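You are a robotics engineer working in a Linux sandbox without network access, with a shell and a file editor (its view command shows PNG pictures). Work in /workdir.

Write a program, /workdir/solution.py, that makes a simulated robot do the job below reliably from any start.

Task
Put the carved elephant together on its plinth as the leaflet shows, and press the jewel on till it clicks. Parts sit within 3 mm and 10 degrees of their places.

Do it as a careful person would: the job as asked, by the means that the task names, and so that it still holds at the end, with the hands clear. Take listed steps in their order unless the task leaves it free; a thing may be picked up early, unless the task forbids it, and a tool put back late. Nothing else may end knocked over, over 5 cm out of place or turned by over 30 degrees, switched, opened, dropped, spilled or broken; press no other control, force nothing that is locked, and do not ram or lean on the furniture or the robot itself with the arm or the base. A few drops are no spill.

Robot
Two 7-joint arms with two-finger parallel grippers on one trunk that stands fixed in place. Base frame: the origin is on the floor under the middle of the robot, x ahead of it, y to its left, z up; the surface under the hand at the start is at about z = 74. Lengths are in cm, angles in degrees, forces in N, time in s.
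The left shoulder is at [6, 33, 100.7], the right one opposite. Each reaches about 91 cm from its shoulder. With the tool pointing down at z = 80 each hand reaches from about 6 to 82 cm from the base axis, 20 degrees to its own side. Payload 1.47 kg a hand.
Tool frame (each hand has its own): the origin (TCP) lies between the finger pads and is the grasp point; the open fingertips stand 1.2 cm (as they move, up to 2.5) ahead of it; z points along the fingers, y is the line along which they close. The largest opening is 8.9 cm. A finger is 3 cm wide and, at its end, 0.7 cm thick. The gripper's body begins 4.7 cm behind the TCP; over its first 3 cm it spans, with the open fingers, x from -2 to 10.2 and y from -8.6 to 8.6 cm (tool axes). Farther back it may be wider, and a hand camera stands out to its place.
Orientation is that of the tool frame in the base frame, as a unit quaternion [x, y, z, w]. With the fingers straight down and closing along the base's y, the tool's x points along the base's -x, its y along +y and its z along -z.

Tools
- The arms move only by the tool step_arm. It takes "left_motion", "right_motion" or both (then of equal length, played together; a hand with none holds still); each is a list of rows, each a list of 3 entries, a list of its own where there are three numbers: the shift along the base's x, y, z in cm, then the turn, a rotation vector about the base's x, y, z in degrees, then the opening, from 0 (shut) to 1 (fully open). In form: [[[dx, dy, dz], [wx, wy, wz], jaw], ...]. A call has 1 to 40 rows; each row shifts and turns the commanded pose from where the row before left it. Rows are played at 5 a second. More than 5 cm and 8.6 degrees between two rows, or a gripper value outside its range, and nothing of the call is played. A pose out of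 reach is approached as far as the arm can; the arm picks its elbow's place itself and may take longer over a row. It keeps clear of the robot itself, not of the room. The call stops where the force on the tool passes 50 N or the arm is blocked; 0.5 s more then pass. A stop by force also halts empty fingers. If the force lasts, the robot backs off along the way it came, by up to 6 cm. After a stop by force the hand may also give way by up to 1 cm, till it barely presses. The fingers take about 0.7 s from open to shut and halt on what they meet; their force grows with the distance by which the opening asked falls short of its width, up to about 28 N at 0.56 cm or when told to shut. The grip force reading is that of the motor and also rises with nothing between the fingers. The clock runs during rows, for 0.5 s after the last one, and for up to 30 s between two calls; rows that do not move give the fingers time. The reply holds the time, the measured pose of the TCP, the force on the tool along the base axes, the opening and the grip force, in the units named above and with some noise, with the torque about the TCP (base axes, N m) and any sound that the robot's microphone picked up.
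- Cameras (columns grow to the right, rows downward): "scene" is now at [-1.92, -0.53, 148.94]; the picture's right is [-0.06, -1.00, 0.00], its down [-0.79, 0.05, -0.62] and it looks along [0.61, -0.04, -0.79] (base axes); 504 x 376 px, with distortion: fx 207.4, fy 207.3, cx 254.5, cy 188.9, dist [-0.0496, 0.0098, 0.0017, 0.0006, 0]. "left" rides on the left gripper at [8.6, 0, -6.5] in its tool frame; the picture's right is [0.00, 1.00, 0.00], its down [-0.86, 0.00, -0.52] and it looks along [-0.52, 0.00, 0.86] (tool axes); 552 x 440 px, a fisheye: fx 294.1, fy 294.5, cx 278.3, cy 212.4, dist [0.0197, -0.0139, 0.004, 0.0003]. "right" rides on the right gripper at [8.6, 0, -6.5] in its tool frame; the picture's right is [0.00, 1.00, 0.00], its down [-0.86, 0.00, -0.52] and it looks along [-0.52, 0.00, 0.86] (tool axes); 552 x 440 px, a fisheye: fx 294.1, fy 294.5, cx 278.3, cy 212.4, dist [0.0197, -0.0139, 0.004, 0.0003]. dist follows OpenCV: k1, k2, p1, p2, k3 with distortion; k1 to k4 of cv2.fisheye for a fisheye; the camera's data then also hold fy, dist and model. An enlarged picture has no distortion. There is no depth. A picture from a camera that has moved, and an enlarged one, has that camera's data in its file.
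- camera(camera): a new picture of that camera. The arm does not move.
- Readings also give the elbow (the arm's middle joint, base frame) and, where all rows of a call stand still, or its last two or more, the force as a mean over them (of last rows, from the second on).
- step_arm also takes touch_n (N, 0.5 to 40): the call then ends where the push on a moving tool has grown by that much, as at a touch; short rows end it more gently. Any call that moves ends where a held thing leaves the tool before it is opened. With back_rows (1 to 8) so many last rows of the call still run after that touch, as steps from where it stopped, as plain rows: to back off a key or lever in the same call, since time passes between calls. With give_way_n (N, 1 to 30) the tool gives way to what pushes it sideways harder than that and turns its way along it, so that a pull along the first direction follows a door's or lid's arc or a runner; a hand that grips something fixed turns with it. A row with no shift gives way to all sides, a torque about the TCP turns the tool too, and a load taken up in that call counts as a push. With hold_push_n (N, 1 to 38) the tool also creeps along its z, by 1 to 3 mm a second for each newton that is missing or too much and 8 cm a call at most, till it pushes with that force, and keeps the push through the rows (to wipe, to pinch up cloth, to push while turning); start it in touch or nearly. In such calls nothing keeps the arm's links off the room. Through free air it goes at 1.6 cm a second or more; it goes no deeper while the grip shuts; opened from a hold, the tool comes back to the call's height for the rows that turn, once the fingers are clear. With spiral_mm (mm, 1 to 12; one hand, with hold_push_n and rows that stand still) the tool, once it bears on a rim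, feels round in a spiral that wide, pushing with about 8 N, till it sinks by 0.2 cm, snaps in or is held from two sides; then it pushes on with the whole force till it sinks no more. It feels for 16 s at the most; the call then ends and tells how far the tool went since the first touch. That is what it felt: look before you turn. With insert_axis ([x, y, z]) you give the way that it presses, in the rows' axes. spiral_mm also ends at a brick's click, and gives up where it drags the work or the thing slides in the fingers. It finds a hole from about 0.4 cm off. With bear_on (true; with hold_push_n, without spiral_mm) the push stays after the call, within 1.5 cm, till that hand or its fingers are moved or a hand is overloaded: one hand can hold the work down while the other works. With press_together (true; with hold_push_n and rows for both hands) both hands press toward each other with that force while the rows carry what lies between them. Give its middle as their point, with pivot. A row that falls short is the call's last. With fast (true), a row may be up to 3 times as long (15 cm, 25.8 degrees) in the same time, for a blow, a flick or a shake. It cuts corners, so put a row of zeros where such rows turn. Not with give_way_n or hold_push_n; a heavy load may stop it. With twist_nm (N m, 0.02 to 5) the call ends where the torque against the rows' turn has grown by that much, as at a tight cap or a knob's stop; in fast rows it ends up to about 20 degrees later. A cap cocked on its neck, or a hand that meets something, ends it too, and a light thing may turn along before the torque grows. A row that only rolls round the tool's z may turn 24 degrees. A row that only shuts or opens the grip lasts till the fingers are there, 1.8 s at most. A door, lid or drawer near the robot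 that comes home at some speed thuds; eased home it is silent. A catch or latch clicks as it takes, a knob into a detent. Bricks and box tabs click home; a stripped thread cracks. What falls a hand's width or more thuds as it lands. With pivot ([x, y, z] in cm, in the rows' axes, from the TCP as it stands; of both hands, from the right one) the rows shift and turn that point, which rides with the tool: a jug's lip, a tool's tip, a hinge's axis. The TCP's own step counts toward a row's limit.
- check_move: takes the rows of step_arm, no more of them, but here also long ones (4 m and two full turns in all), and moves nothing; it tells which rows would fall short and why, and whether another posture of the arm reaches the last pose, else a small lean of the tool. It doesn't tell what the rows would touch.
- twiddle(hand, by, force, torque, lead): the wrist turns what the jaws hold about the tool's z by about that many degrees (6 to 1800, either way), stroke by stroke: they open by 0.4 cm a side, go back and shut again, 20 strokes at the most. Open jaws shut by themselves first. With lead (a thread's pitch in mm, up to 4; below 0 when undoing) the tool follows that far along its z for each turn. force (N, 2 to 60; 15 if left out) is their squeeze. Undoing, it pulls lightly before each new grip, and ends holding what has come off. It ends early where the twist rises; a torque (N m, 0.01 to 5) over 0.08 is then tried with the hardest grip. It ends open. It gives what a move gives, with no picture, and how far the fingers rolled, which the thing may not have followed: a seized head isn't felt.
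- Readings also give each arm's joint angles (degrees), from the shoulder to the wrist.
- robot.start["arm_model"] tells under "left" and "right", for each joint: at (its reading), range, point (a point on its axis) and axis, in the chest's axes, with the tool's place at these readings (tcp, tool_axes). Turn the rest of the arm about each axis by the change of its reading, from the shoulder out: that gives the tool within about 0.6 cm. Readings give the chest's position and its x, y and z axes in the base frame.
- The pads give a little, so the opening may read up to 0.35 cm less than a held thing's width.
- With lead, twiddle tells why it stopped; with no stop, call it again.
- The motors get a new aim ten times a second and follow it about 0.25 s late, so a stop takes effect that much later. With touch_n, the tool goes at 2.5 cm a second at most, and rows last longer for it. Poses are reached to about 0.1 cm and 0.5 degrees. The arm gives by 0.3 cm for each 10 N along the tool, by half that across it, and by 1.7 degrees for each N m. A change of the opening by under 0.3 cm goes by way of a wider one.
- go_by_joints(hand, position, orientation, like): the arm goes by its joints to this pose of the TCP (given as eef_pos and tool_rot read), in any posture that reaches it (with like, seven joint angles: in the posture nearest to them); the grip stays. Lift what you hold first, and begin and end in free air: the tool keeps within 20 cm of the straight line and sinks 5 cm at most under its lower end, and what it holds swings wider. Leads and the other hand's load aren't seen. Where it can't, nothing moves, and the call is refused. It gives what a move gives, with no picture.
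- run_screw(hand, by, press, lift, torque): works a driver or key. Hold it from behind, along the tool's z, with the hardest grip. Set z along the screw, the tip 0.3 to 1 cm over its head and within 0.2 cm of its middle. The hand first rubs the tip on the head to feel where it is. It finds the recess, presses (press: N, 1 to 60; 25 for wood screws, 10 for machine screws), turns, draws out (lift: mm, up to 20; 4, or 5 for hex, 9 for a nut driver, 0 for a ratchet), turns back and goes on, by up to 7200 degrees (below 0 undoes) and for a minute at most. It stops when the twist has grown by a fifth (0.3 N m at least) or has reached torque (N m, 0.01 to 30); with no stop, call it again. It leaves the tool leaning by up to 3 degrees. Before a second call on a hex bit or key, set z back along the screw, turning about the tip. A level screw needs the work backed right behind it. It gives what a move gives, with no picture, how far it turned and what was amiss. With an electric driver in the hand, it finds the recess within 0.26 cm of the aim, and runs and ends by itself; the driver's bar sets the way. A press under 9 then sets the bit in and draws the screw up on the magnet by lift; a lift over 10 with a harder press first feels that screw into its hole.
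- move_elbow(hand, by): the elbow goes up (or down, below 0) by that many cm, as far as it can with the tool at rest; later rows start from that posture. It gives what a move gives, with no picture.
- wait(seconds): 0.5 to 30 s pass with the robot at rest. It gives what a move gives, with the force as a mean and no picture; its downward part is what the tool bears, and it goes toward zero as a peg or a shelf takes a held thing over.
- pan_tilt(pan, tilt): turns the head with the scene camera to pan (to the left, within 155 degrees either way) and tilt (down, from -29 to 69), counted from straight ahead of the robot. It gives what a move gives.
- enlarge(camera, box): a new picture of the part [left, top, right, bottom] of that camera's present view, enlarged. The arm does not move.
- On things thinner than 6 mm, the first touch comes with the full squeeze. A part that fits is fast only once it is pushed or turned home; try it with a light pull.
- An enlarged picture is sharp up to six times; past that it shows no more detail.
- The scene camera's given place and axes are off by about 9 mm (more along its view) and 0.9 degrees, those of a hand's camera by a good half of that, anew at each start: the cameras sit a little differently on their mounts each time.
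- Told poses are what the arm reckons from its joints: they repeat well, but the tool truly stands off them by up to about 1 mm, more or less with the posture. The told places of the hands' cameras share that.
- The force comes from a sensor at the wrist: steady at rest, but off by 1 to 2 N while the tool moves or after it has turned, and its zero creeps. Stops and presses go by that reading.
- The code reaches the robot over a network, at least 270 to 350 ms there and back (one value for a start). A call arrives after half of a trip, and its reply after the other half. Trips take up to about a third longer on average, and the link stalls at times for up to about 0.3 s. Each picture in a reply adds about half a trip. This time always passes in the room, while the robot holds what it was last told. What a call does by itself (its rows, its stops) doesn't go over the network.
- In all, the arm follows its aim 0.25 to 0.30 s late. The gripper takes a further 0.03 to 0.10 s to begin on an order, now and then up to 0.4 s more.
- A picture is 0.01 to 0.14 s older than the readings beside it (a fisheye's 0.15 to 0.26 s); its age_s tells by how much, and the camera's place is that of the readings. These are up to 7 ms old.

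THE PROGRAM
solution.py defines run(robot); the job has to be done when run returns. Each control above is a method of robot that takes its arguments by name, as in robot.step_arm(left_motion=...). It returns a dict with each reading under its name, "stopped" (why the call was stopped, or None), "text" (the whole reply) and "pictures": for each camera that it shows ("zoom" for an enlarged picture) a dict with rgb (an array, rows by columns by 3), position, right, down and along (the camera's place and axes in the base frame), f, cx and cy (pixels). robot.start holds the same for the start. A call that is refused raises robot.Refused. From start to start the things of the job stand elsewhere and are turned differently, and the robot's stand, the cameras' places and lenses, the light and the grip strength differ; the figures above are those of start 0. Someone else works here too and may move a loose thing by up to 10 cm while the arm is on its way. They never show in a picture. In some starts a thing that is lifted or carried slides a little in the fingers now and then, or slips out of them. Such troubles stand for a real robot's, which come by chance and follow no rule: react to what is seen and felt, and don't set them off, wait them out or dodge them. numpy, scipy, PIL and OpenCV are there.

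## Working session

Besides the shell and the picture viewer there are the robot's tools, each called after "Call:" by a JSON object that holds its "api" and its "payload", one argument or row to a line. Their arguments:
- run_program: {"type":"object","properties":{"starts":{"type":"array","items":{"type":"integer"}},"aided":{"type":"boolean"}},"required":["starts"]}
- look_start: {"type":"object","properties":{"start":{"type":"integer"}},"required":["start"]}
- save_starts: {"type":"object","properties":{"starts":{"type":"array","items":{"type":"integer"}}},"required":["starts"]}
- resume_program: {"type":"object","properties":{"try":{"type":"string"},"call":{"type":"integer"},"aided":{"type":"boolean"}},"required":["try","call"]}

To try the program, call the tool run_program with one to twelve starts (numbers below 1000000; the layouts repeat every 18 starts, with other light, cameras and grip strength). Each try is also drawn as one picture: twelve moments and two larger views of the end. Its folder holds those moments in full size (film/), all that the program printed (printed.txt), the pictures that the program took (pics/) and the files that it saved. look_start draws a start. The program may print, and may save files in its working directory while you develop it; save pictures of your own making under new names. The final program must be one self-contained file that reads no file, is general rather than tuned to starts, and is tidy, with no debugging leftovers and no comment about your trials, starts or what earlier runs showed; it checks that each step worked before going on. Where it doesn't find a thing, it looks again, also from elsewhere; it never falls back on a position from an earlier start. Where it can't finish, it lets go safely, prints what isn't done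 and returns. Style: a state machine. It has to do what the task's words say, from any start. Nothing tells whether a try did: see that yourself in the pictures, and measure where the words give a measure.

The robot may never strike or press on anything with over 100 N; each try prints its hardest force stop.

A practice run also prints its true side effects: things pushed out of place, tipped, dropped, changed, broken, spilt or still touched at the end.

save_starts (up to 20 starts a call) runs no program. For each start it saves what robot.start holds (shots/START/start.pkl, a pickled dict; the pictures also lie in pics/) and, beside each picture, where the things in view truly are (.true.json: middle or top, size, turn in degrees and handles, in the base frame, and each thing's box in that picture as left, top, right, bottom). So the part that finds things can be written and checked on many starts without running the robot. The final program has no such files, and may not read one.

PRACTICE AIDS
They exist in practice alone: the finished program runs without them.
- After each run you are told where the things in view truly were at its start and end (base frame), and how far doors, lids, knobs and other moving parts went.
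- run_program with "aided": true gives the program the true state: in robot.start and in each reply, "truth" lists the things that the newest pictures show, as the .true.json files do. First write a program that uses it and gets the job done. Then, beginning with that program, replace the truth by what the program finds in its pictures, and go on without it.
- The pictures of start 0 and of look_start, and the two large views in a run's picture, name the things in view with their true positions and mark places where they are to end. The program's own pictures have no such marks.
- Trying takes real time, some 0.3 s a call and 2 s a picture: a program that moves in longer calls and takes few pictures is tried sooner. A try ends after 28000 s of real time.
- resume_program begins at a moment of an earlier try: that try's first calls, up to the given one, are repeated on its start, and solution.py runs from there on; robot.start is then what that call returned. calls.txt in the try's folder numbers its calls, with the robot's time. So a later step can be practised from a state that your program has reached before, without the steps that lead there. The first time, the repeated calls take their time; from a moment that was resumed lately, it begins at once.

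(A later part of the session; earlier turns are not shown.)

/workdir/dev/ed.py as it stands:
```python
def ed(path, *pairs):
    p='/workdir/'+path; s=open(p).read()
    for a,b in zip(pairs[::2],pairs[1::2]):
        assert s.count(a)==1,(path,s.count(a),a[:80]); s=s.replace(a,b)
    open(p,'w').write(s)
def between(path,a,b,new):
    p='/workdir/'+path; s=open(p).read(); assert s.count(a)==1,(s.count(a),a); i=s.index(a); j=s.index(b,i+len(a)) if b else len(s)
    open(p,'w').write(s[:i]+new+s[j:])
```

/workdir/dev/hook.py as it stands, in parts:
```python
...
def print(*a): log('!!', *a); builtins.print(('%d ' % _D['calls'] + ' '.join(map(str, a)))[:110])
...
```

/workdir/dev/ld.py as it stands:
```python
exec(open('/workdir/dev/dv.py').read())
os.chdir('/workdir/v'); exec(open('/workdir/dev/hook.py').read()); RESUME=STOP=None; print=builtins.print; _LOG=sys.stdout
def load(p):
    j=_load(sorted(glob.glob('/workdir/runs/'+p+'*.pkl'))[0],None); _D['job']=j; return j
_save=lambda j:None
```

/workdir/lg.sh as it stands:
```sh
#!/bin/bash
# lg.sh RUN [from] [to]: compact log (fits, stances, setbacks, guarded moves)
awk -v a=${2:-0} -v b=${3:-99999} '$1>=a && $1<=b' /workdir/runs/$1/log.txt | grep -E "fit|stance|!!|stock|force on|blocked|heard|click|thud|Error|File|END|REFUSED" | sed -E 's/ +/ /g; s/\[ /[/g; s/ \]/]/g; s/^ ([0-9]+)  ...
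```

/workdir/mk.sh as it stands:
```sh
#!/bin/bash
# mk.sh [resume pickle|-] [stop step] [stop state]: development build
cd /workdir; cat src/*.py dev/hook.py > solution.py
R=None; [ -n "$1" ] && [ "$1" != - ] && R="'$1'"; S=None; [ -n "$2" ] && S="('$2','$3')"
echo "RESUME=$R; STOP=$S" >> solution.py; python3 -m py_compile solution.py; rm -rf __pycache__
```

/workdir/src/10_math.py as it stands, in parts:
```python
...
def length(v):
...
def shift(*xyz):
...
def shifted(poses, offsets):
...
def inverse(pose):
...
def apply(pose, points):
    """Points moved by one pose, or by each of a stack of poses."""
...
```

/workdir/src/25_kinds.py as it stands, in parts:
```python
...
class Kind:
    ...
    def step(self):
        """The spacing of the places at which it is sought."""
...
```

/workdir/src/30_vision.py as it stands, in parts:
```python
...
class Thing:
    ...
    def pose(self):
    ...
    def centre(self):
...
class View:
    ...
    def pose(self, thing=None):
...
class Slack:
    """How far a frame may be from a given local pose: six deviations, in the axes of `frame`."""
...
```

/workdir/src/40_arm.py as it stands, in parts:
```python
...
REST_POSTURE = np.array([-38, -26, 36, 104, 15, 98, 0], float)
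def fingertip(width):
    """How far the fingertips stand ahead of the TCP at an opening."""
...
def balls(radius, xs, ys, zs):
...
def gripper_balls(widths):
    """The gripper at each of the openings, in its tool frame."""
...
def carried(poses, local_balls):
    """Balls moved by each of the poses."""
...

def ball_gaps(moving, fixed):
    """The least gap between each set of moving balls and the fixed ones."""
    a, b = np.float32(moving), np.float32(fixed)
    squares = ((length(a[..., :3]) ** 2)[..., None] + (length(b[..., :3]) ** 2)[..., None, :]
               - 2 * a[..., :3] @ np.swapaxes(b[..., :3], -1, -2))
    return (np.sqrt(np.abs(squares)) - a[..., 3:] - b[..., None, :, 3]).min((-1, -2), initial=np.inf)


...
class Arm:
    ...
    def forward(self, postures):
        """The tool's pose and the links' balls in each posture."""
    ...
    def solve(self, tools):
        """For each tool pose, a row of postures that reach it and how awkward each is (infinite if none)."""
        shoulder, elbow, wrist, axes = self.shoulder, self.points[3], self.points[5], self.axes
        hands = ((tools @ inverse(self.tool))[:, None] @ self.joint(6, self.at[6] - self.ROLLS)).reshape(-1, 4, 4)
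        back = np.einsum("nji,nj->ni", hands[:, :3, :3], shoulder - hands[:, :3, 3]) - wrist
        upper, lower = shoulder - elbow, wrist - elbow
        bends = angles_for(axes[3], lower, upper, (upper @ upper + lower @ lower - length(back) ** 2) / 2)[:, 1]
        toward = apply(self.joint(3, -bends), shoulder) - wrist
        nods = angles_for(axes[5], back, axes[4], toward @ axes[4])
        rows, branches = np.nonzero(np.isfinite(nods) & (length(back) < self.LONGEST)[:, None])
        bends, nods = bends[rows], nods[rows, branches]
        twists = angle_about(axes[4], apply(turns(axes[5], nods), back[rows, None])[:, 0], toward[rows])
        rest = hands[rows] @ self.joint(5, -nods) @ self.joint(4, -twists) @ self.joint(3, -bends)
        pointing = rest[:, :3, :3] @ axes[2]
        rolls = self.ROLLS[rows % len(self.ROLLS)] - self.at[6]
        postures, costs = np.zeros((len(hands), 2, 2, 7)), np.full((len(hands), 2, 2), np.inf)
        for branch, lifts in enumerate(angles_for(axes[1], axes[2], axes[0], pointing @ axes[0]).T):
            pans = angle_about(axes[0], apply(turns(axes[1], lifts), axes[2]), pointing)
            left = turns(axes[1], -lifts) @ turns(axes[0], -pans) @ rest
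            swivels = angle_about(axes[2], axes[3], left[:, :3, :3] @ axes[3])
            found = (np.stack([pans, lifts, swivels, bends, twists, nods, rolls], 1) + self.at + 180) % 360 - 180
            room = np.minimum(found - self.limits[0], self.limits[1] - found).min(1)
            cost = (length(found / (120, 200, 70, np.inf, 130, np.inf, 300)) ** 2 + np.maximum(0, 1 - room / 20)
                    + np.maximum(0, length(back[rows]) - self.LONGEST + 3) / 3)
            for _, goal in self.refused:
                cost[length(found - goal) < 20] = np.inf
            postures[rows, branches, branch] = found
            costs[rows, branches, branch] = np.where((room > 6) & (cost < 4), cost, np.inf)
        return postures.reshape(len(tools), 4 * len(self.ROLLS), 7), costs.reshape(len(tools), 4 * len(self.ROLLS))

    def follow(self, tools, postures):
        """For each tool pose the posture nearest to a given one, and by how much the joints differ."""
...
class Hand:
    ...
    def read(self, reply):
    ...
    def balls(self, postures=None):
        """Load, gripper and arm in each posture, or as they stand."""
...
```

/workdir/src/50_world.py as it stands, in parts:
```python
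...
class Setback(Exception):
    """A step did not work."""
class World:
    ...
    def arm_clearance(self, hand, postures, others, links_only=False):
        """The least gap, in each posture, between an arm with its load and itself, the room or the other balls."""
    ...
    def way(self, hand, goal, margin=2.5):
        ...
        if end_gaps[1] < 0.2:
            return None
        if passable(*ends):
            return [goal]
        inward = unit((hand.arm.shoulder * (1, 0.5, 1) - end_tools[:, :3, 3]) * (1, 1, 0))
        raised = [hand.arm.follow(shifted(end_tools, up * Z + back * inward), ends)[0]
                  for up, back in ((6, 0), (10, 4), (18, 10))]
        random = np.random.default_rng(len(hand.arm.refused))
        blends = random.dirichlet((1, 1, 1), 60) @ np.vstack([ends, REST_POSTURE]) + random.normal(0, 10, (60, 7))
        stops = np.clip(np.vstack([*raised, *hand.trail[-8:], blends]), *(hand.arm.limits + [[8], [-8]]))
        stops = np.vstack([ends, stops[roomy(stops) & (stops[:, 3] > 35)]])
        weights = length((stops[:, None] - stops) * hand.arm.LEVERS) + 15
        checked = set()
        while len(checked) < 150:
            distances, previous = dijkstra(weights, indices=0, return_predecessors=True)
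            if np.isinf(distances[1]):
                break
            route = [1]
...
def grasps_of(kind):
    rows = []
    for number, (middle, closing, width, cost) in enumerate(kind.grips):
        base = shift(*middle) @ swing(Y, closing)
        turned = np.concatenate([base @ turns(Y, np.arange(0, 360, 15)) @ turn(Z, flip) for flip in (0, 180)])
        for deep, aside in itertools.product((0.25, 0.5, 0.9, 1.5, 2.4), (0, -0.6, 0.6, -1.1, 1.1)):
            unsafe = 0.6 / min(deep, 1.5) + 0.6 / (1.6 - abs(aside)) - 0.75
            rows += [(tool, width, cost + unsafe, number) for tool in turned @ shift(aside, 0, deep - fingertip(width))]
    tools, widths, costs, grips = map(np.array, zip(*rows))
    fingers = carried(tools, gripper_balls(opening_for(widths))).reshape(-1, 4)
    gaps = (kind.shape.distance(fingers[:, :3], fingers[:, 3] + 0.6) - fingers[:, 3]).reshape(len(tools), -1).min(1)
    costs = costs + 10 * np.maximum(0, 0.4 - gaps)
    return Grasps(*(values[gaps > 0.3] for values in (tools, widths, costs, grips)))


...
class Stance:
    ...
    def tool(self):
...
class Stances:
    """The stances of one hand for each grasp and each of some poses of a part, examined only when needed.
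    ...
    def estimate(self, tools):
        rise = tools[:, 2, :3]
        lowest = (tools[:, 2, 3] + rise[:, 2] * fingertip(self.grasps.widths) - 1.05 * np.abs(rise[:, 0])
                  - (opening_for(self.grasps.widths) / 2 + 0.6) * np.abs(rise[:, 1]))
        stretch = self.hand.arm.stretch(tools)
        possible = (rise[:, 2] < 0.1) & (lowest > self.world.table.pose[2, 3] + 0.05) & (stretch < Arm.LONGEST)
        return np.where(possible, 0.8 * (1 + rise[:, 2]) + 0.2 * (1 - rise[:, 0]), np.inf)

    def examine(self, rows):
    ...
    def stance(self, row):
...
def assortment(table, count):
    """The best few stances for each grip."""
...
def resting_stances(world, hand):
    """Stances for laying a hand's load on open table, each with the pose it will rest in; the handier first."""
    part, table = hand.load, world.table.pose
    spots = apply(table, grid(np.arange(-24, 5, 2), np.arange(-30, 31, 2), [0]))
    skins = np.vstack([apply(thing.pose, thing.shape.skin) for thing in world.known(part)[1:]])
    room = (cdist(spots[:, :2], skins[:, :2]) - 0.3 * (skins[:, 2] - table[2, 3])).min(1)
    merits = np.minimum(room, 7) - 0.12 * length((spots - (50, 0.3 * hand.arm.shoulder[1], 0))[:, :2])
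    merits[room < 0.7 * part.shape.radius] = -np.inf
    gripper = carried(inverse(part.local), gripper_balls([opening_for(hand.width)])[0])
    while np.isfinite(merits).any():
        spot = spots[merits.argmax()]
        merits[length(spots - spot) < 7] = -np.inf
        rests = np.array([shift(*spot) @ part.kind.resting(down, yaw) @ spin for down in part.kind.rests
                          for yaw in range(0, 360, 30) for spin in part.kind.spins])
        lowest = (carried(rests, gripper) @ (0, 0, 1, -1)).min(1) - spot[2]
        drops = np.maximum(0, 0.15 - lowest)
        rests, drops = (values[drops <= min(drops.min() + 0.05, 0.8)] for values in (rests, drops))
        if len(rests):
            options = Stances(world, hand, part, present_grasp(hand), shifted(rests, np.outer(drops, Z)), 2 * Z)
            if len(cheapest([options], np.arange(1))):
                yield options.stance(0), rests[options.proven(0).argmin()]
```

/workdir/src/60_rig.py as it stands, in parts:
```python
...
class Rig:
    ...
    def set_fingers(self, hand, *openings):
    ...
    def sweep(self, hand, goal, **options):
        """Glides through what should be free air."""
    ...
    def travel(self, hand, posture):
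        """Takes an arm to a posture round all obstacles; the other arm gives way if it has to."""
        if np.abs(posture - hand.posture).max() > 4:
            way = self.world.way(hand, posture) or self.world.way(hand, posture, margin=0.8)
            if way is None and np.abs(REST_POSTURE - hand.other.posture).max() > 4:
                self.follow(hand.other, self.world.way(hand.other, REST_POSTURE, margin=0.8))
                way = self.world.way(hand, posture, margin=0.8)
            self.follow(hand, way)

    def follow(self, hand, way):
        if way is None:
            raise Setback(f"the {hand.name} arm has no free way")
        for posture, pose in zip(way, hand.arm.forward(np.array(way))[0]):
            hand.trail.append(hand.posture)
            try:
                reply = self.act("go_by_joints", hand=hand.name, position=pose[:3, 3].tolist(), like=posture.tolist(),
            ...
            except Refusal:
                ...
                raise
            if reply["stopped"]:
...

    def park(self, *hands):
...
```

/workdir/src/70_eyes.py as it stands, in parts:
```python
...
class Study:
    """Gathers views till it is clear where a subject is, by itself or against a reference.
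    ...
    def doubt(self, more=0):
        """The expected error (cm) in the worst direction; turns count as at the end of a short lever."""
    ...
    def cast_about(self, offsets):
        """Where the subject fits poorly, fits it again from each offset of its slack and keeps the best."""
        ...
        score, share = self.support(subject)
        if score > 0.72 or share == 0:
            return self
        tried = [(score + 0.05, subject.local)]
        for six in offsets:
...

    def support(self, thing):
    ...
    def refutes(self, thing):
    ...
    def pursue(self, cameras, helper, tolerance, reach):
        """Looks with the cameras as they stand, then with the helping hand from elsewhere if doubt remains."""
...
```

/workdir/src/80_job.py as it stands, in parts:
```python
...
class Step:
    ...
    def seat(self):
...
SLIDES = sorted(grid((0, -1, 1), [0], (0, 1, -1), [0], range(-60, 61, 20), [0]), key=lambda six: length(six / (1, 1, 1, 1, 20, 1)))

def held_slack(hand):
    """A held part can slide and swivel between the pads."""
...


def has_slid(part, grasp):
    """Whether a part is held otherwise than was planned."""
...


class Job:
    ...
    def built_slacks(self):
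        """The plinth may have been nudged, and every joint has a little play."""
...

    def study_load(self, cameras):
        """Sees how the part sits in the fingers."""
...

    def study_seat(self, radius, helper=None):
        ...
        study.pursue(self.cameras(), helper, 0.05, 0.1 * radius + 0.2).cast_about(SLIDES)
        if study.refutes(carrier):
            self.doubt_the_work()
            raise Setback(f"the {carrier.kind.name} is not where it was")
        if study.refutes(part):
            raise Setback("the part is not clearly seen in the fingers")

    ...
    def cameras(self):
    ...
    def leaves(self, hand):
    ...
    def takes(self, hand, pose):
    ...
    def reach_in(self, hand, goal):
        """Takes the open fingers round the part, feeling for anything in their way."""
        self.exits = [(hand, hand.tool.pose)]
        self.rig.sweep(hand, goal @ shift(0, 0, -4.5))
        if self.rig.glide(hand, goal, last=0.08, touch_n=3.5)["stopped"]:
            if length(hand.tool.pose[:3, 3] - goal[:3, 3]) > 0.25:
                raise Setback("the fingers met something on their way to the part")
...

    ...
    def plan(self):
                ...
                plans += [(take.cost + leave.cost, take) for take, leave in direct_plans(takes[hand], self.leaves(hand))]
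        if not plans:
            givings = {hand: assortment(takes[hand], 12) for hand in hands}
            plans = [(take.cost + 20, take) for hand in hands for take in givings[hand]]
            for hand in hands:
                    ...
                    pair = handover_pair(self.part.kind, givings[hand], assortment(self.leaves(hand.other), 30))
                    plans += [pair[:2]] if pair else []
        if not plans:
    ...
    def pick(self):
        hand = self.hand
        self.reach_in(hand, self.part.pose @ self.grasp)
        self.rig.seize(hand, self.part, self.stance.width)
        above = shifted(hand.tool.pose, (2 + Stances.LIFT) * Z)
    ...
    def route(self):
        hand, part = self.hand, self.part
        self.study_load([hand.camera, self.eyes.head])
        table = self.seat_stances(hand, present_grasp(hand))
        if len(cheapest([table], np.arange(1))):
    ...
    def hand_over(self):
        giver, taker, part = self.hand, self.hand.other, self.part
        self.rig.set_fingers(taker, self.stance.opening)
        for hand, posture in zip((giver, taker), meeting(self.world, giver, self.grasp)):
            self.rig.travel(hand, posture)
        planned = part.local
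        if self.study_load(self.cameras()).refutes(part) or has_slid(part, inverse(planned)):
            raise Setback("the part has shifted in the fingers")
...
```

View /workdir/v/a.png

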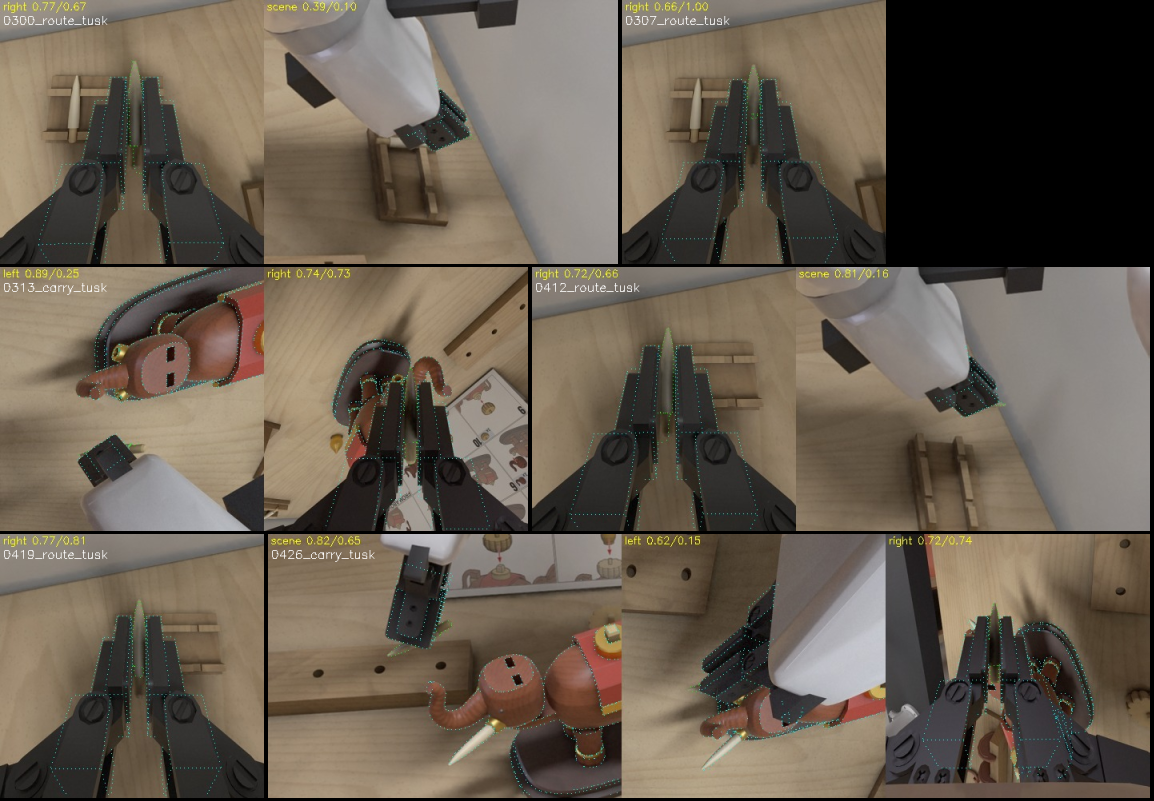

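```bash
cd /workdir; export OMP_NUM_THREADS=1 OPENBLAS_NUM_THREADS=1; cat > /tmp/a.py <<'E'
exec(open('/workdir/dev/ld.py').read())
j=load('015_start8/s0615_RECOVER'); w=j.world; L,R=j.rig.hands
a,b=R.arm.refused[0]; P=np.linspace(a,b,9); T,B=R.arm.forward(P); print(a,b); print(T[:,:3,3].T, B[:,R.arm.links==6][:,0,:3].T, w.arm_clearance(R,P,L.balls(REST_POSTURE[None])[0],True))
s=j.stance; q=L.arm.follow((s.tool@shift(0,0,-7))[None],s.posture)[0][0]; print(q,L.posture,R.posture,w.arm_clearance(L,np.linspace(L.posture,q,20),R.balls()))
E
python3 /tmp/a.py; ls runs/015_start8/film | tr '\n' ' '; ./sh.py 015_start8 .8 390 600
```

```text
[ 39.3  -6.2  -0.7 131.  -16.   38.  -41.4] [  2.55   2.66  14.28 154.85 -16.33 -11.18  -2.56]
[[ 46.16  47.29  48.21  48.92  49.43  49.72  49.8   49.7   49.41]
 [ -4.2   -5.42  -6.77  -8.22  -9.74 -11.32 -12.92 -14.53 -16.13]
 [ 96.15  94.27  92.48  90.79  89.24  87.83  86.58  85.5   84.62]] [[ 32.33  32.95  33.37  33.58  33.55  33.3   32.82  32.11  31.19]
 [-10.79 -12.31 -13.94 -15.66 -17.43 -19.23 -21.01 -22.75 -24.41]
 [116.97 114.65 112.39 110.21 108.13 106.16 104.3  102.57 100.97]] [3. 3. 3. 3. 3. 3. 3. 3. 3.]
[ 72.51  60.22  -0.43  47.72  -0.4   67.37 -84.  ] [-39.7 -26.9  36.8 104.2  15.8  98.1  -0.9] [-40.  -26.5  37.3 103.8  15.5  98.5  -0.9] [ 3.    3.    3.    3.    3.    3.    3.    3.    3.    3.    3.    3.    3.    1.35  0.14 -4.38 -6.49 -4.31 -0.23  2.97]
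00_375s.png 01_416s.png 02_464s.png 03_520s.png 04_580s.png 05_643s.png 06_753s.png 07_838s.png 08_930s.png 09_1031s.png 10_1146s.png 11_1219s.png 
```

View /workdir/v/a.png

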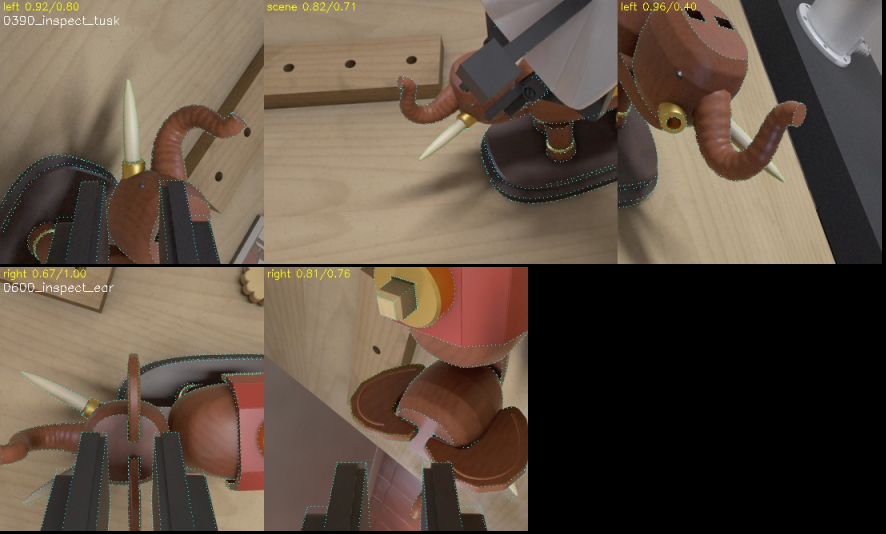

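```bash
cd /workdir; export OMP_NUM_THREADS=1 OPENBLAS_NUM_THREADS=1; ./lg.sh 015_start8 | grep -E "^(374|379|390|480|485|494|541|549|586|592|600) fit" | sed -E 's/moved.*err/err/'; sed -n '/INSERT left tusk/,/INSPECT/p' runs/015_start8/log.txt | grep step | sed -E 's/ +/ /g; s/q \[.*\] //' | cut -c1-100 | head -6; cat > /tmp/e.py <<'E'
exec(open('/workdir/dev/ed.py').read())
ed('src/40_arm.py',"+ np.maximum(0, length(back[rows]) - self.LONGEST + 3) / 3)","+ np.maximum(0, length(back[rows]) - self.LONGEST + 3) / 3 + np.clip(2 - found[:, 5] / 10, 0, 1.5))")
ed('src/50_world.py',
"        blends = random.dirichlet((1, 1, 1), 60) @ np.vstack([ends, REST_POSTURE]) + random.normal(0, 10, (60, 7))\n",
"        blends = random.dirichlet((0.5, 0.5, 0.5), 100) @ np.vstack([ends, REST_POSTURE])\n        blends += random.normal(0, 14, blends.shape)\n")
between('src/80_job.py','def held_slack(hand):','def has_slid(','''def held_slack(part, looseness):
    """A held part can slide and swivel between the pads."""
    deviations = looseness * np.array([0.3, 0.1, 0.3, 2.5, 6, 2.5])
    return Slack(part, deviations, frame=inverse(part.local) @ shift(0, 0, 1.5))


''')
between('src/80_job.py','    def study_load(self, cameras):','        if study.refutes(carrier):','''    def study_load(self, looseness):
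        part = self.part
        return Study(self.eyes, part, [held_slack(part, looseness)], part.centre, part.shape.radius + 2)

    def study_seat(self, radius, helper=None):
        """Sees how the part in the fingers stands to its seat.  It takes a helper's view to tell a slide."""
        part, carrier = self.part, self.step.carrier.part
        point = (self.step.seat[:3, 3] + part.centre) / 2
        study = Study(self.eyes, part, [held_slack(part, 1 if helper else 0.15)] + self.built_slacks(), point,
                      radius + 0.5 * part.shape.radius, carrier)
        study.pursue(self.cameras(), helper, 0.05, 0.1 * radius + 0.2)
        if helper:
            study.cast_about(SLIDES)
''')
ed('src/80_job.py',
"        self.study_load([hand.camera, self.eyes.head])\n",'''        glance = self.study_load(0.15).pursue([hand.camera, self.eyes.head], None, 0, 0.3)
        if glance.support(part)[0] < 0.65 or self.step.setbacks > 1:
            self.study_load(1).pursue(self.cameras(), hand.other, 0.09, 0.7).cast_about(SLIDES)
''',
"if self.study_load(self.cameras()).refutes(part) or","study = self.study_load(1).pursue(self.cameras(), None, 0, 0.6)\n        if study.refutes(part) or",
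"        if study.refutes(part):\n            raise Setback(\"the part is not clearly","        if study.refutes(part) and (helper or study.support(part)[0] < 0.3):\n            raise Setback(\"the part is not clearly",
'''        if not plans:
            givings = {hand: assortment(takes[hand], 12) for hand in hands}
            plans = [(take''','''        if all(cost > 7 for cost, _ in plans):
            givings = {hand: assortment(takes[hand], 12) for hand in hands}
            plans += [(take''',
"plans += [pair[:2]] if pair else []","plans += [(pair[0] + 1, pair[1])] if pair else []")
ed('src/60_rig.py','''            self.follow(hand, way)
''','''            if way is None:
                hand.arm.refused.append(np.array([hand.posture, posture]))
            self.follow(hand, way)
''')
ed('src/70_eyes.py',"        if score > 0.72 or share == 0:","        if score > 0.7 or share == 0 or self.doubt() > 0.15:",
"(score + 0.05, subject.local)","(score + 0.08, subject.local)")
E
python3 /tmp/e.py; ls runs/015_start8/s060*; ./mk.sh runs/015_start8/s0600_SEEK.pkl
```

```text
374 fit tusk [l,r,r,r] err [.05 2.04 .13] true-est [-.03 -.16 .05] yaw 57.0/61 tilt 82
379 fit tusk [l] err [.07 .02 .86] true-est [.08 -.13 .05] yaw 57.0/61 tilt 82
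390 fit tusk [l,s,l] err [.1 .03 6.24] true-est [-.03 -.02 .08] yaw 48.0/49 tilt 89
480 fit tusk [s,l,r,r,r] err [.05 1.94 .31] true-est [.06 -.03 .11] yaw 163.0/157 tilt 82
485 fit tusk [l] err [.08 -.04 1.82] true-est [.03 -.12 .01] yaw 163.0/157 tilt 82
494 fit tusk [l,s,l] err [.1 .05 3.37] true-est [.02 -.07 .02] yaw 169.0/161 tilt 89
541 fit ear [s,l,r] err [.08 -.04 1.] true-est [.02 .09 0.] yaw 108.0/107 tilt 1
549 fit ear [r,s,r] err [.02 .02 3.62] true-est [.02 .08 -.06] yaw 108.0/108 tilt 4
586 fit ear [r,l,l] err [.07 1.93 1.22] true-est [-.04 -.04 -.04] yaw -71.0/-71 tilt 1
592 fit ear [l,r] err [.21 -.15 3.5] true-est [.11 -.05 .04] yaw -73.0/-73 tilt 0
600 fit ear [r,r] err [.05 .01 3.97] true-est [-.08 -.02 -.06] yaw -72.0/-72 tilt 5
 375 744.4 step l [42.94 10.93 86.19] F [0.0, 0.3, 0.0] w 0.8 rows 3 
 376 745.6 step l [43.08 10.8 86.24] F [-0.2, 0.4, 0.2] w 0.8 rows 2 
 377 746.9 step l [43.26 10.62 86.24] F [-0.1, 0.0, 0.3] w 0.8 rows 2 
 378 750.8 step l [44.17 9.91 86.1 ] F [-0.9, 0.5, -0.2] w 0.8 rows 15 {'touch_n': 4} 
 382 757.3 step l [44.19 9.84 86.1 ] F [-0.2, 0.0, -0.2] w 1.71 rows 3 
 383 759.8 step l [43.82 5.62 91.62] F [-0.1, 0.0, -0.4] w 1.71 rows 8 
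runs/015_start8/s0600_INSPECT.pkl
runs/015_start8/s0600_SEEK.pkl
runs/015_start8/s0608_CHOOSE.pkl
runs/015_start8/s0608_LOCATE.pkl
```

Call:
{"api": "resume_program", "payload": {
  "try": "015_start8",
  "call": 600,
  "aided": true
}}

```text
start 8: the program ran to its end; ended at 1355 s after 139 calls; force stops 0; side effects: none; picture: runs/016_start8/film.png
truly, at the start (base frame, cm): oval plinth middle [51.1, 0.3, 74.9], turned -71.0 degrees; elephant leg middle [40.7, 18.1, 77.2], turned 21.0 degrees; elephant leg middle [31.0, -2.2, 77.2], turned -161.0 degrees; elephant leg middle [67.8, 29.1, 77.2], turned -9.0 degrees; elephant leg middle [39.9, -6.9, 77.2], turned -28.0 degrees; elephant body middle [36.2, 30.8, 77.9], turned 160.0 degrees; elephant head middle [62.0, -21.5, 77.0], turned -92.0 degrees; elephant ear middle [40.4, -16.2, 78.1], turned 86.0 degrees; elephant ear middle [39.9, -22.8, 78.1], turned 86.0 degrees; elephant tail middle [30.4, -37.2, 74.5], turned -66.0 degrees; wooden tusk middle [50.2, -40.3, 75.7], turned -101.0 degrees; wooden tusk middle [55.1, -41.2, 75.7], turned -101.0 degrees; saddle middle [36.7, 4.8, 76.2], turned -124.0 degrees; lotus cup middle [62.8, 0.4, 75.5], turned -166.0 degrees; flame jewel middle [53.9, -13.4, 75.7], turned -25.0 degrees; ear holder middle [39.9, -22.8, 76.6], turned -94.0 degrees
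truly, at the end (base frame, cm): oval plinth middle [51.1, 0.3, 74.9], turned -71.0 degrees; elephant leg middle [51.6, 3.6, 78.0], turned 85.0 degrees; elephant leg middle [53.5, -2.0, 78.0], turned -127.0 degrees; elephant leg middle [48.7, 2.7, 78.0], turned 10.0 degrees; elephant leg middle [50.6, -3.0, 78.0], turned 81.0 degrees; elephant body middle [50.5, 2.0, 84.3], turned 109.0 degrees; elephant head middle [47.8, 9.7, 85.6], turned 108.0 degrees; elephant ear middle [50.9, 8.2, 85.8], turned -73.0 degrees; elephant ear middle [46.2, 6.8, 85.8], turned 108.0 degrees; elephant tail middle [37.8, -5.4, 74.5], turned -30.0 degrees; wooden tusk middle [44.8, 10.6, 83.7], turned 48.0 degrees; wooden tusk middle [49.7, 12.2, 83.6], turned 168.0 degrees; saddle middle [51.1, 0.2, 85.1], turned 109.0 degrees; lotus cup middle [62.8, 0.4, 75.5], turned -166.0 degrees; flame jewel middle [53.9, -13.4, 75.7], turned -25.0 degrees; ear holder middle [39.9, -22.8, 76.6], turned -94.0 degrees
615 tail: the left arm has no free way
628 tail: the left arm has no free way
641 tail: the left arm has no free way
664 tail: the tail slipped out of the fingers
689 tail: the fingers did not get hold of the tail
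730 tail: the arm fell short
739 Not done: tail, cup, jewel
```

```bash
cd /workdir; W=250 ./lg.sh 016_start8 | grep -v "fit.*moved.*sup \[[^]]*\] true" | sed -E 's/ true-est.*//; s/moved \[[^]]*\] //; s/stopped in.*TOUCH.*as far/TOUCH/' | head -60
```

```text
613 stance left cost 6.5 tilt 5 tip [-2.03 .25 -2.8] dir [-0. 1. -0.] q [72. 67. -0. 46. -0. 62. -84.]
615 !! tail: the left arm has no free way
627 stance left cost 6.1 tilt 5 tip [-2.03 .25 -2.8] dir [-0. 1. -0.] q [65. 68. 16. 46. -18. 63. -78.]
628 !! tail: the left arm has no free way
640 stance left cost 6.3 tilt 5 tip [-2.03 .25 -2.8] dir [-0. 1. -0.] q [58. 72. 36. 44. -38. 67. -72.]
641 !! tail: the left arm has no free way
653 stance right cost 6.3 tilt 15 tip [-2.03 -.04 -3.93] dir [-0. .97 -.26] q [-27. -14. 27. 169. -7. 36. 162.]
661 step r [28.1 -36.78 76.93] F [.1,-.1,.4] w 1.78 rows 15 {touch_n: 3.5} TOUCH along as 
664 !! tail: the tail slipped out of the fingers
673 stock tail .96 [30. -37.] MISSING []
678 stance right cost 6.3 tilt 15 tip [-2.03 -.04 -3.93] dir [-0. .97 -.26] q [-17. -14. 16. 169. -13. 35. 162.]
686 step r [28.18 -36.88 76.93] F [.1,-.2,.3] w 1.78 rows 15 {touch_n: 3.5} TOUCH along as 
689 !! tail: the fingers did not get hold of the tail
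703 stance right cost 6.1 tilt 15 tip [-2.03 -.04 -3.93] dir [-0. .97 -.26] q [-9. -13. 7. 169. -18. 35. 162.]
710 step r [28.17 -37.14 76.9] F [-.7,.0,.6] w 1.78 rows 15 {touch_n: 3.5} TOUCH along as 
720 stance left cost 2.1 tilt 15 tip [.13 0. .17] dir [.26 0. -.97] q [35. 42. 10. 70. -14. 83. -24.]
730 !! tail: the arm fell short
735 step r [36.98 -7.28 76.87] F [.2,.0,.2] w .8 rows 20 {touch_n: 3} TOUCH along as 
739 !! Not done: tail,cup,jewel
739 END real 700 cpu 39
```

```bash
cd /workdir; awk '($1>=659 && $1<=664)||($1>=686&&$1<=689)||($1>=710&&$1<=731)' runs/016_start8/log.txt | grep -E "step|go_b|fit" | sed -E 's/ +/ /g; s/stopped in.*asked.*/TOUCH/' | cut -c1-175; ./sh.py 016_start8 .8 659 728 729
```

```text
 659 1196.2 fit tail ['s', 'r', 'r', 'r'] moved [ 0.03 0. -0.02 0.04 -0.06 -0.08] doubt 0.063 sup [0.94 1. ] true-est [0.08 0.03 0.06] yaw -66.0/-66 tilt 90
 660 1198.2 step r [ 29.07 -36.07 81.15] F [-3.1, -1.0, -5.3] w 1.78 q [-24 -23 27 165 0 47 157] rows 2 
 661 1202.3 step r [ 28.1 -36.78 76.93] F [0.1, -0.1, 0.4] w 1.78 q [-29 -15 30 169 -5 36 161] rows 15 {'touch_n': 3.5} TOUCH
 662 1203.4 step r [ 28.1 -36.78 76.93] F [0.1, -0.2, 0.3] w 1.78 q [-29 -15 30 169 -5 36 161] rows 1 
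 663 1205.1 step r [ 28.16 -36.73 77.02] F [-1.0, 0.6, 4.0] w 0.84 q [-29 -15 29 169 -5 36 161] rows 2 
 664 1206.8 step r [ 28.05 -36.72 77.76] F [0.0, -0.4, -0.1] w 0.0 q [-27 -17 29 169 -3 38 159] rows 10 stopped in row 5 (right hand): the held thing left the tool; the comman
 686 1246.6 step r [ 28.18 -36.88 76.93] F [0.1, -0.2, 0.3] w 1.78 q [-21 -14 21 169 -11 35 161] rows 15 {'touch_n': 3.5} TOUCH
 687 1247.7 step r [ 28.18 -36.88 76.93] F [0.0, 0.0, 0.3] w 1.78 q [-21 -14 21 169 -11 35 161] rows 1 
 688 1249.6 step r [ 28.45 -36.78 77.38] F [-2.1, 3.1, 13.6] w 0.0 q [-20 -16 21 169 -10 36 160] rows 2 
 689 1251.7 step r [ 28.44 -36.79 77.41] F [0.0, -0.1, 0.2] w 1.78 q [-20 -16 21 169 -10 36 160] rows 1 
 710 1289.1 step r [ 28.17 -37.14 76.9 ] F [-0.7, 0.0, 0.6] w 1.78 q [-15 -14 13 170 -15 35 160] rows 15 {'touch_n': 3.5} TOUCH
 711 1290.2 step r [ 28.2 -37.14 76.9 ] F [-0.2, -0.1, 0.4] w 1.78 q [-15 -14 13 170 -15 35 160] rows 1 
 712 1291.9 step r [ 28.24 -37.11 76.98] F [0.3, 0.5, 2.2] w 0.8 q [-15 -14 13 170 -15 35 160] rows 2 
 713 1294.8 step r [ 28.22 -37.09 83.93] F [-0.2, -0.2, 0.0] w 0.8 q [-10 -30 11 166 -8 54 152] rows 10 
 714 1294.8 fit tail ['r'] moved [-0.02 0. 0. 0.02 -0.12 0.08] doubt 0.049 sup [0.33 0.33] true-est [0.13 0.3 0.51] yaw -50.0/-58 tilt 93
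 716 1299.2 go_b l [ 38.59 -22.06 110.94] F [-0.6, 0.2, 0.4] w 1.75 q [ 21 17 23 102 84 66 92] dq 0 
 717 1300.7 go_b l [ 42.02 -19.24 92.61] F [-0.2, 0.0, 0.5] w 1.75 q [ 23 30 19 104 75 56 94] dq 1 
 718 1302.5 go_b l [ 31.16 -24.96 84.94] F [0.3, -1.0, 0.5] w 1.75 q [ 39 33 16 114 107 48 114] dq 0 
 720 1303.8 fit tail ['r', 'l'] moved [-0.3 -0.24 0.14 1.02 -6.7 -2.51] doubt 0.074 sup [0.62 0.81] true-est [0.07 0.21 0.35] yaw -50.0/-52 tilt 93
 720 1303.8 fit tail ['r', 'l'] moved [-0.13 -0.02 -0.07 1.69 -2.73 -1.92] doubt 0.077 sup [0.92 0.84] true-est [0.07 0.06 0.03] yaw -50.0/-50 tilt 93
 721 1306.6 step l [ 31.15 -24.98 84.99] F [0.4, -0.7, 0.5] w 1.96 q [ 39 33 16 114 107 48 114] rows 1 
 722 1309.8 go_b r [ 52.63 -16.71 106.39] F [0.6, 0.9, 3.4] w 0.8 q [ 1 -16 13 126 20 45 107] dq 0 
 723 1312.3 go_b r [ 44.7 15.57 101.95] F [0.5, 1.2, 4.5] w 0.8 q [ 18 14 29 103 32 45 120] dq 2 
 724 1318.1 go_b r [ 41.14 -25.05 115.81] F [2.8, 1.3, 6.1] w 0.8 q [-40 -26 37 104 16 98 -1] dq 2 
 725 1320.6 go_b l [ 44.35 26.07 109.72] F [0.4, -0.7, 0.6] w 1.96 q [ -5 -26 -9 132 47 76 132] dq 0 
 729 1321.9 fit tail ['s', 'l', 'r'] moved [-0.06 0.04 0.04 -0.26 -0.72 -0.95] doubt 0.087 sup [0.91 0.97] true-est [-0.06 0.06 0.07] yaw 87.0/87 tilt 78
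 730 1327.0 step l [ 38.62 4.58 112.23] F [1.0, -1.0, 1.0] w 1.96 q [-14 -70 51 152 90 34 176] rows 27 
 731 1331.1 step l [ 44.35 26.07 109.79] F [0.2, -0.9, 0.5] w 1.96 q [-21 -25 4 132 52 80 128] rows 16 
```

View /workdir/v/a.png

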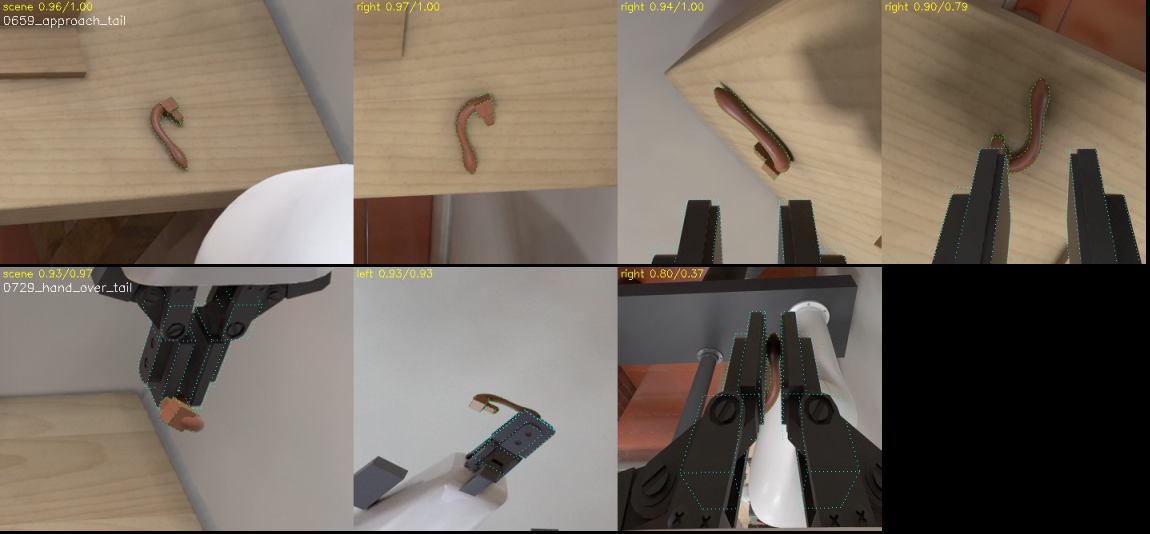

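```bash
cd /workdir; export OMP_NUM_THREADS=1 OPENBLAS_NUM_THREADS=1; cat > /tmp/e.py <<'E'
exec(open('/workdir/dev/ed.py').read())
ed('src/40_arm.py',"cost[length(found - goal) < 20] = np.inf","cost += np.maximum(0, 5 - length(found - goal) / 10)")
ed('src/50_world.py',
"            unsafe = 0.6 / min(deep, 1.5) + 0.6 / (1.6 - abs(aside)) - 0.75\n",
"            unsafe = 0.6 / min(deep, 1.5) + 0.6 / (1.6 - abs(aside)) - 0.75 + 20 * max(0, abs(aside) - deep - 0.55)\n",
"        return np.where(possible, 0.8 * (1 + rise[:, 2]) + 0.2 * (1 - rise[:, 0]), np.inf)\n",
"        across = np.maximum(0, -10 - tools[:, 1, 3] * np.sign(self.hand.arm.shoulder[1]))\n        return np.where(possible, 0.8 * (1 + rise[:, 2]) + 0.2 * (1 - rise[:, 0]) + 0.15 * across, np.inf)\n")
ed('src/60_rig.py',"if way is None and np.abs(","if way is None and not hand.other.load and np.abs(",
"the other arm gives way if it has to","the other arm, if empty, gives way if it has to")
ed('src/80_job.py',
'''        self.exits = [(hand, hand.tool.pose)]
        self.rig.sweep(hand, goal @ shift(0, 0, -4.5))
''','''        if length(apply(inverse(goal), hand.tool.pose[:3, 3]) + Stances.BACK_OFF * Z) > 1.5:
            raise Setback("the part is not where it was")
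        self.exits = [(hand, hand.tool.pose)]
        self.rig.sweep(hand, goal @ shift(0, 0, -4.5))
''',"goal[:3, 3]) > 0.25:","goal[:3, 3]) > 0.4:",
'''        hand = self.hand
        self.reach_in(hand, self.part.pose @ self.grasp)
''','''        hand, goal, table = self.hand, self.part.pose @ self.grasp, self.world.table.pose[2, 3]
        if self.part.centre[2] < table + 0.8:  # round a thin part the fingers go right down to the table
            gap = lowest(carried(goal, gripper_balls([hand.opening])[0])) - table
            goal = shifted(goal, -min(gap + 0.05, 0.4) * Z)
        self.reach_in(hand, goal)
''',
'''        self.rig.set_fingers(taker, self.stance.opening)
''','''        self.rig.park(taker)
        self.rig.set_fingers(taker, self.stance.opening)
''')
ed('src/40_arm.py','def ball_gaps(','''def lowest(moving):
    return (moving[..., 2] - moving[..., 3]).min(-1)


def ball_gaps(''')
ed('src/50_world.py','''        lowest = (carried(rests, gripper) @ (0, 0, 1, -1)).min(1) - spot[2]
        drops = np.maximum(0, 0.15 - lowest)
''','''        drops = np.maximum(0, spot[2] + 0.15 - lowest(carried(rests, gripper)))
''',"        lowest = (tools[:, 2, 3]","        bottom = (tools[:, 2, 3]","(lowest > self.world","(bottom > self.world")
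E
python3 /tmp/e.py; cat > /tmp/a.py <<'E'
exec(open('/workdir/dev/ld.py').read())
j=load('016_start8/s0613_PLAN'); w=j.world; L,R=j.rig.hands
for h in (L,R):
    t=j.takes(h,j.part.pose)
    for s in assortment(t,2): print(h.name,'take %.1f'%s.cost,s.width,apply(s.grasp,[0,0,fingertip(s.width)]),s.grasp[:3,2],s.posture.round())
    for s in assortment(j.leaves(h),1): print(h.name,'leave %.1f'%s.cost,s.width,apply(s.grasp,[0,0,fingertip(s.width)]),s.grasp[:3,2])
j.plan()
E
python3 /tmp/a.py
```

```text
left take 10.5 0.9 [-2.03  0.25 -2.8 ] [-0.  1. -0.] [ 72.  67.  -0.  46.  -0.  62. -84.]
left take 10.5 0.9 [-2.03  0.25 -2.8 ] [-0.  1. -0.] [72. 68. -0. 46. -0. 62. 96.]
left take 10.3 2.45 [-0.34  0.18  0.34] [0.07 0.99 0.09] [71. 67.  1. 48. -8. 57. 60.]
left take 10.5 2.45 [-0.34  0.18  0.34] [0.07 0.99 0.09] [  71.   67.    1.   48.   -8.   57. -120.]
left take 9.7 1.86 [ 0.64  0.09 -0.04] [ 0.26  0.97 -0.  ] [ 64.  58.   9.  69. -15.  34.  12.]
left take 10.4 1.86 [ 0.64  0.09 -0.04] [ 0.26  0.97 -0.  ] [  52.   62.   29.   68.  -40.   39. -156.]
left take 16.3 5.5 [ 0.15 -0.05 -2.04] [ 0.23  0.96 -0.14] [ 65.  58.   8.  69.   1.  35. -30.]
left take 16.7 5.5 [ 0.15 -0.05 -2.04] [ 0.23  0.96 -0.14] [ 65.  58.   8.  69.   1.  35. 150.]
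left leave 2.1 1.1 [0.13 0.   0.17] [ 0.26  0.   -0.97]
left leave 3.0 0.9 [-3.13  0.   -4.3 ] [ 0.  0. -1.]
left leave 5.0 5.5 [-1.01 -1.85 -1.36] [ 0.42 -0.87 -0.25]
right take 7.2 0.9 [-2.03  0.25 -2.8 ] [-0.  1. -0.] [-58. -44.  76. 174.  69.  41. -72.]
right take 7.3 0.9 [-2.03  0.25 -2.8 ] [-0.  1. -0.] [-58. -44.  76. 174.  69.  41. 108.]
right take 5.2 2.45 [-1.12  0.16 -0.64] [-0.09  0.99 -0.12] [-11. -10.   5. 167.  -4.  29.  12.]
right take 5.2 2.45 [-0.75  0.25 -0.18] [-0.09  0.99 -0.12] [-12.  -9.   5. 166.  -4.  29.  12.]
right take 5.6 1.86 [ 0.6   0.25 -0.04] [ 0.  1. -0.] [ -2. -13. -10. 172. -19.  19.  72.]
right take 5.7 1.86 [ 0.6   0.25 -0.04] [ 0.  1. -0.] [  -2.  -13.  -10.  172.  -19.   19. -108.]
right take 6.5 5.5 [-1.37  0.09 -1.14] [-0.22  0.97  0.13] [  -6.  -15.   -8.  174.   25.   21. -120.]
right take 6.8 5.5 [-0.82  0.25 -1.47] [ 0.01  1.   -0.  ] [-42. -20.  48. 175.  30.  19.  72.]
right leave 2.0 1.1 [0.13 0.   0.17] [ 0.26  0.   -0.97]
right leave 2.9 0.9 [-3.13 -0.   -4.3 ] [ 0.  0. -1.]
right leave 3.7 5.5 [-0.04 -0.01 -1.93] [ 0.86 -0.01 -0.51]
   0    0.0 PLAN tail (real 2 cpu 3)
   0    0.0   stance right cost 7.3 tilt 5 tip [-2.03  0.25 -2.8 ] dir [-0.  1. -0.] q [-58. -44.  76. 174.  69.  41. 108.]
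```

```bash
cd /workdir; ./mk.sh runs/015_start8/s0600_SEEK.pkl; cat > lc.sh <<'E'
#!/bin/bash
# lc.sh RUN [from] [to]: shorter still
W=400 /workdir/lg.sh "$@" | grep -v "fit.*moved.*sup \[[^]]*\] true" | sed -E 's/ true-est.*//; s/moved \[[^]]*\] //; s/stopped in.*TOUCH.{0,75}/TOUCH /; s/ tip \[.*\] q/ q/' | cut -c1-170
E
chmod +x lc.sh
```

```text
(no output)
```

Call:
{"api": "resume_program", "payload": {
  "try": "015_start8",
  "call": 600,
  "aided": true
}}

```text
start 8: the program ran to its end; ended at 1493 s after 255 calls; force stops 0; side effects: none; picture: runs/017_start8/film.png
truly, at the start (base frame, cm): oval plinth middle [51.1, 0.3, 74.9], turned -71.0 degrees; elephant leg middle [40.7, 18.1, 77.2], turned 21.0 degrees; elephant leg middle [31.0, -2.2, 77.2], turned -161.0 degrees; elephant leg middle [67.8, 29.1, 77.2], turned -9.0 degrees; elephant leg middle [39.9, -6.9, 77.2], turned -28.0 degrees; elephant body middle [36.2, 30.8, 77.9], turned 160.0 degrees; elephant head middle [62.0, -21.5, 77.0], turned -92.0 degrees; elephant ear middle [40.4, -16.2, 78.1], turned 86.0 degrees; elephant ear middle [39.9, -22.8, 78.1], turned 86.0 degrees; elephant tail middle [30.4, -37.2, 74.5], turned -66.0 degrees; wooden tusk middle [50.2, -40.3, 75.7], turned -101.0 degrees; wooden tusk middle [55.1, -41.2, 75.7], turned -101.0 degrees; saddle middle [36.7, 4.8, 76.2], turned -124.0 degrees; lotus cup middle [62.8, 0.4, 75.5], turned -166.0 degrees; flame jewel middle [53.9, -13.4, 75.7], turned -25.0 degrees; ear holder middle [39.9, -22.8, 76.6], turned -94.0 degrees
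truly, at the end (base frame, cm): oval plinth middle [51.2, 0.4, 74.9], turned -71.0 degrees; elephant leg middle [53.5, -2.0, 78.0], turned -127.0 degrees; elephant leg middle [48.8, 2.7, 78.0], turned 10.0 degrees; elephant leg middle [50.7, -3.0, 78.0], turned 80.0 degrees; elephant body middle [50.5, 2.1, 84.3], turned 109.0 degrees; elephant head middle [47.9, 9.7, 85.6], turned 108.0 degrees; elephant ear middle [50.9, 8.2, 85.8], turned -73.0 degrees; elephant ear middle [46.3, 6.8, 85.8], turned 108.0 degrees; elephant tail middle [52.9, -4.7, 84.2], turned 109.0 degrees; wooden tusk middle [44.9, 10.6, 83.6], turned 48.0 degrees; wooden tusk middle [49.8, 12.3, 83.6], turned 168.0 degrees; saddle middle [51.1, 0.2, 85.1], turned 109.0 degrees; lotus cup middle [51.7, -17.6, 75.5], turned 105.0 degrees; flame jewel middle [51.7, -17.6, 77.8], turned 19.0 degrees; ear holder middle [39.9, -22.8, 76.6], turned -94.0 degrees; leg holder middle [59.0, 23.0, 75.0], turned -90.0 degrees
614 tail: the robot refused: it found no way there; nothing moved
639 tail: the robot refused: it found no way there; nothing moved
791 jewel: the jewel did not click
824 jewel: the part is not where it was
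835 jewel: the part is not where it was
844 jewel: the part is not where it was
853 jewel: the part is not where it was
853 Not done: jewel
```

```bash
cd /workdir; ./lc.sh 017_start8 | head -70
```

```text
613 stance right cost 7.3 tilt 5 q [-58. -44. 76. 174. 69. 41. 108.]
614 REFUSED go_by_joints it found no way there; nothing moved
614 !! tail: the robot refused: it found no way there; nothing moved
627 stance right cost 6.2 tilt 10 q [-19. -7. 4. 164. 17. 31. -144.]
633 step r [32.4 -38.45 76.73] F [.1,.0,.0] w 2.8 rows 15 {touch_n: 3.5} TOUCH 
638 stance left cost 3.0 tilt 0 q [38. 37. 2. 86. -1. 57. -30.]
639 REFUSED go_by_joints it found no way there; nothing moved
639 !! tail: the robot refused: it found no way there; nothing moved
652 stance left cost 3.0 tilt 0 q [38. 37. 2. 86. -1. 57. -30.]
668 stance left cost .4 tilt 1 q [38. 38. 2. 84. -2. 59. -30.]
674 fit tail [s,l] doubt .080 sup [.86 .89] ref [.79 .59] err [.07 7.02 .7]
683 fit tail [s,l,r,r] doubt .062 sup [.92 .89] ref [.83 .61] err [.02 1.87 .93]
690 fit tail [s,l,r] doubt .066 sup [.88 .88] ref [.81 .51] err [.05 -.01 .23]
695 fit tail [l,s] doubt .088 sup [.92 1.] ref [.79 .51] err [.03 .09 6.88]
707 stance left cost .6 tilt 0 q [28. 50. 3. 77. -3. 54. -30.]
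717 stance left cost .4 tilt 1 q [32. 20. 5. 102. -3. 58. -108.]
723 fit cup [s,l,r] doubt .082 sup [.79 1.] ref [.79 .46] err [.01 6.9 .5]
736 fit cup [s,l,r,r,r] doubt .052 sup [.74 1.] ref [.84 .43] err [.07 1.9 .62]
743 fit cup [s,l,r] doubt .061 sup [.78 1.] ref [.85 .32] err [.07 .07 1.04]
749 fit cup [l,s] doubt .114 sup [.83 1.] ref [.84 .42] err [.08 -.07 3.21]
760 stance right cost .6 tilt 0 q [13. 27. 9. 118. -7. 36. 42.]
770 stance right cost .3 tilt 2 q [21. 18. 17. 102. -6. 58. 6.]
776 fit jewel [s,l,r] doubt .095 sup [.83 .96] ref [.85 1.] err [.16 6.78 2.78]
784 fit jewel [s,l,r,l,l] doubt .075 sup [.79 .98] ref [.88 .8] err [.08 1.87 .98]
788 step r [51.2 .36 92.36] F [.1,1.1,2.5] w 2.24 rows 13 {touch_n: 4} heard: snap
789 step r [51.26 .34 92.32] F [.5,-.5,1.7] w 2.24 rows 25 {touch_n: 12} TOUCH 
791 !! jewel: the jewel did not click
811 stance right cost .3 tilt 2 q [21. 18. 17. 102. -6. 58. 6.]
818 step r [51.82 -17.51 78.61] F [.2,.0,.3] w 2.24 rows 20 {touch_n: 3} TOUCH 
824 !! jewel: the part is not where it was
832 stock jewel .97 [53. -18.] MISSING []
835 !! jewel: the part is not where it was
841 stock jewel .97 [53. -18.] MISSING []
844 !! jewel: the part is not where it was
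850 stock jewel .97 [53. -18.] MISSING []
853 !! jewel: the part is not where it was
853 !! Not done: jewel
853 END real 523 cpu 55
```

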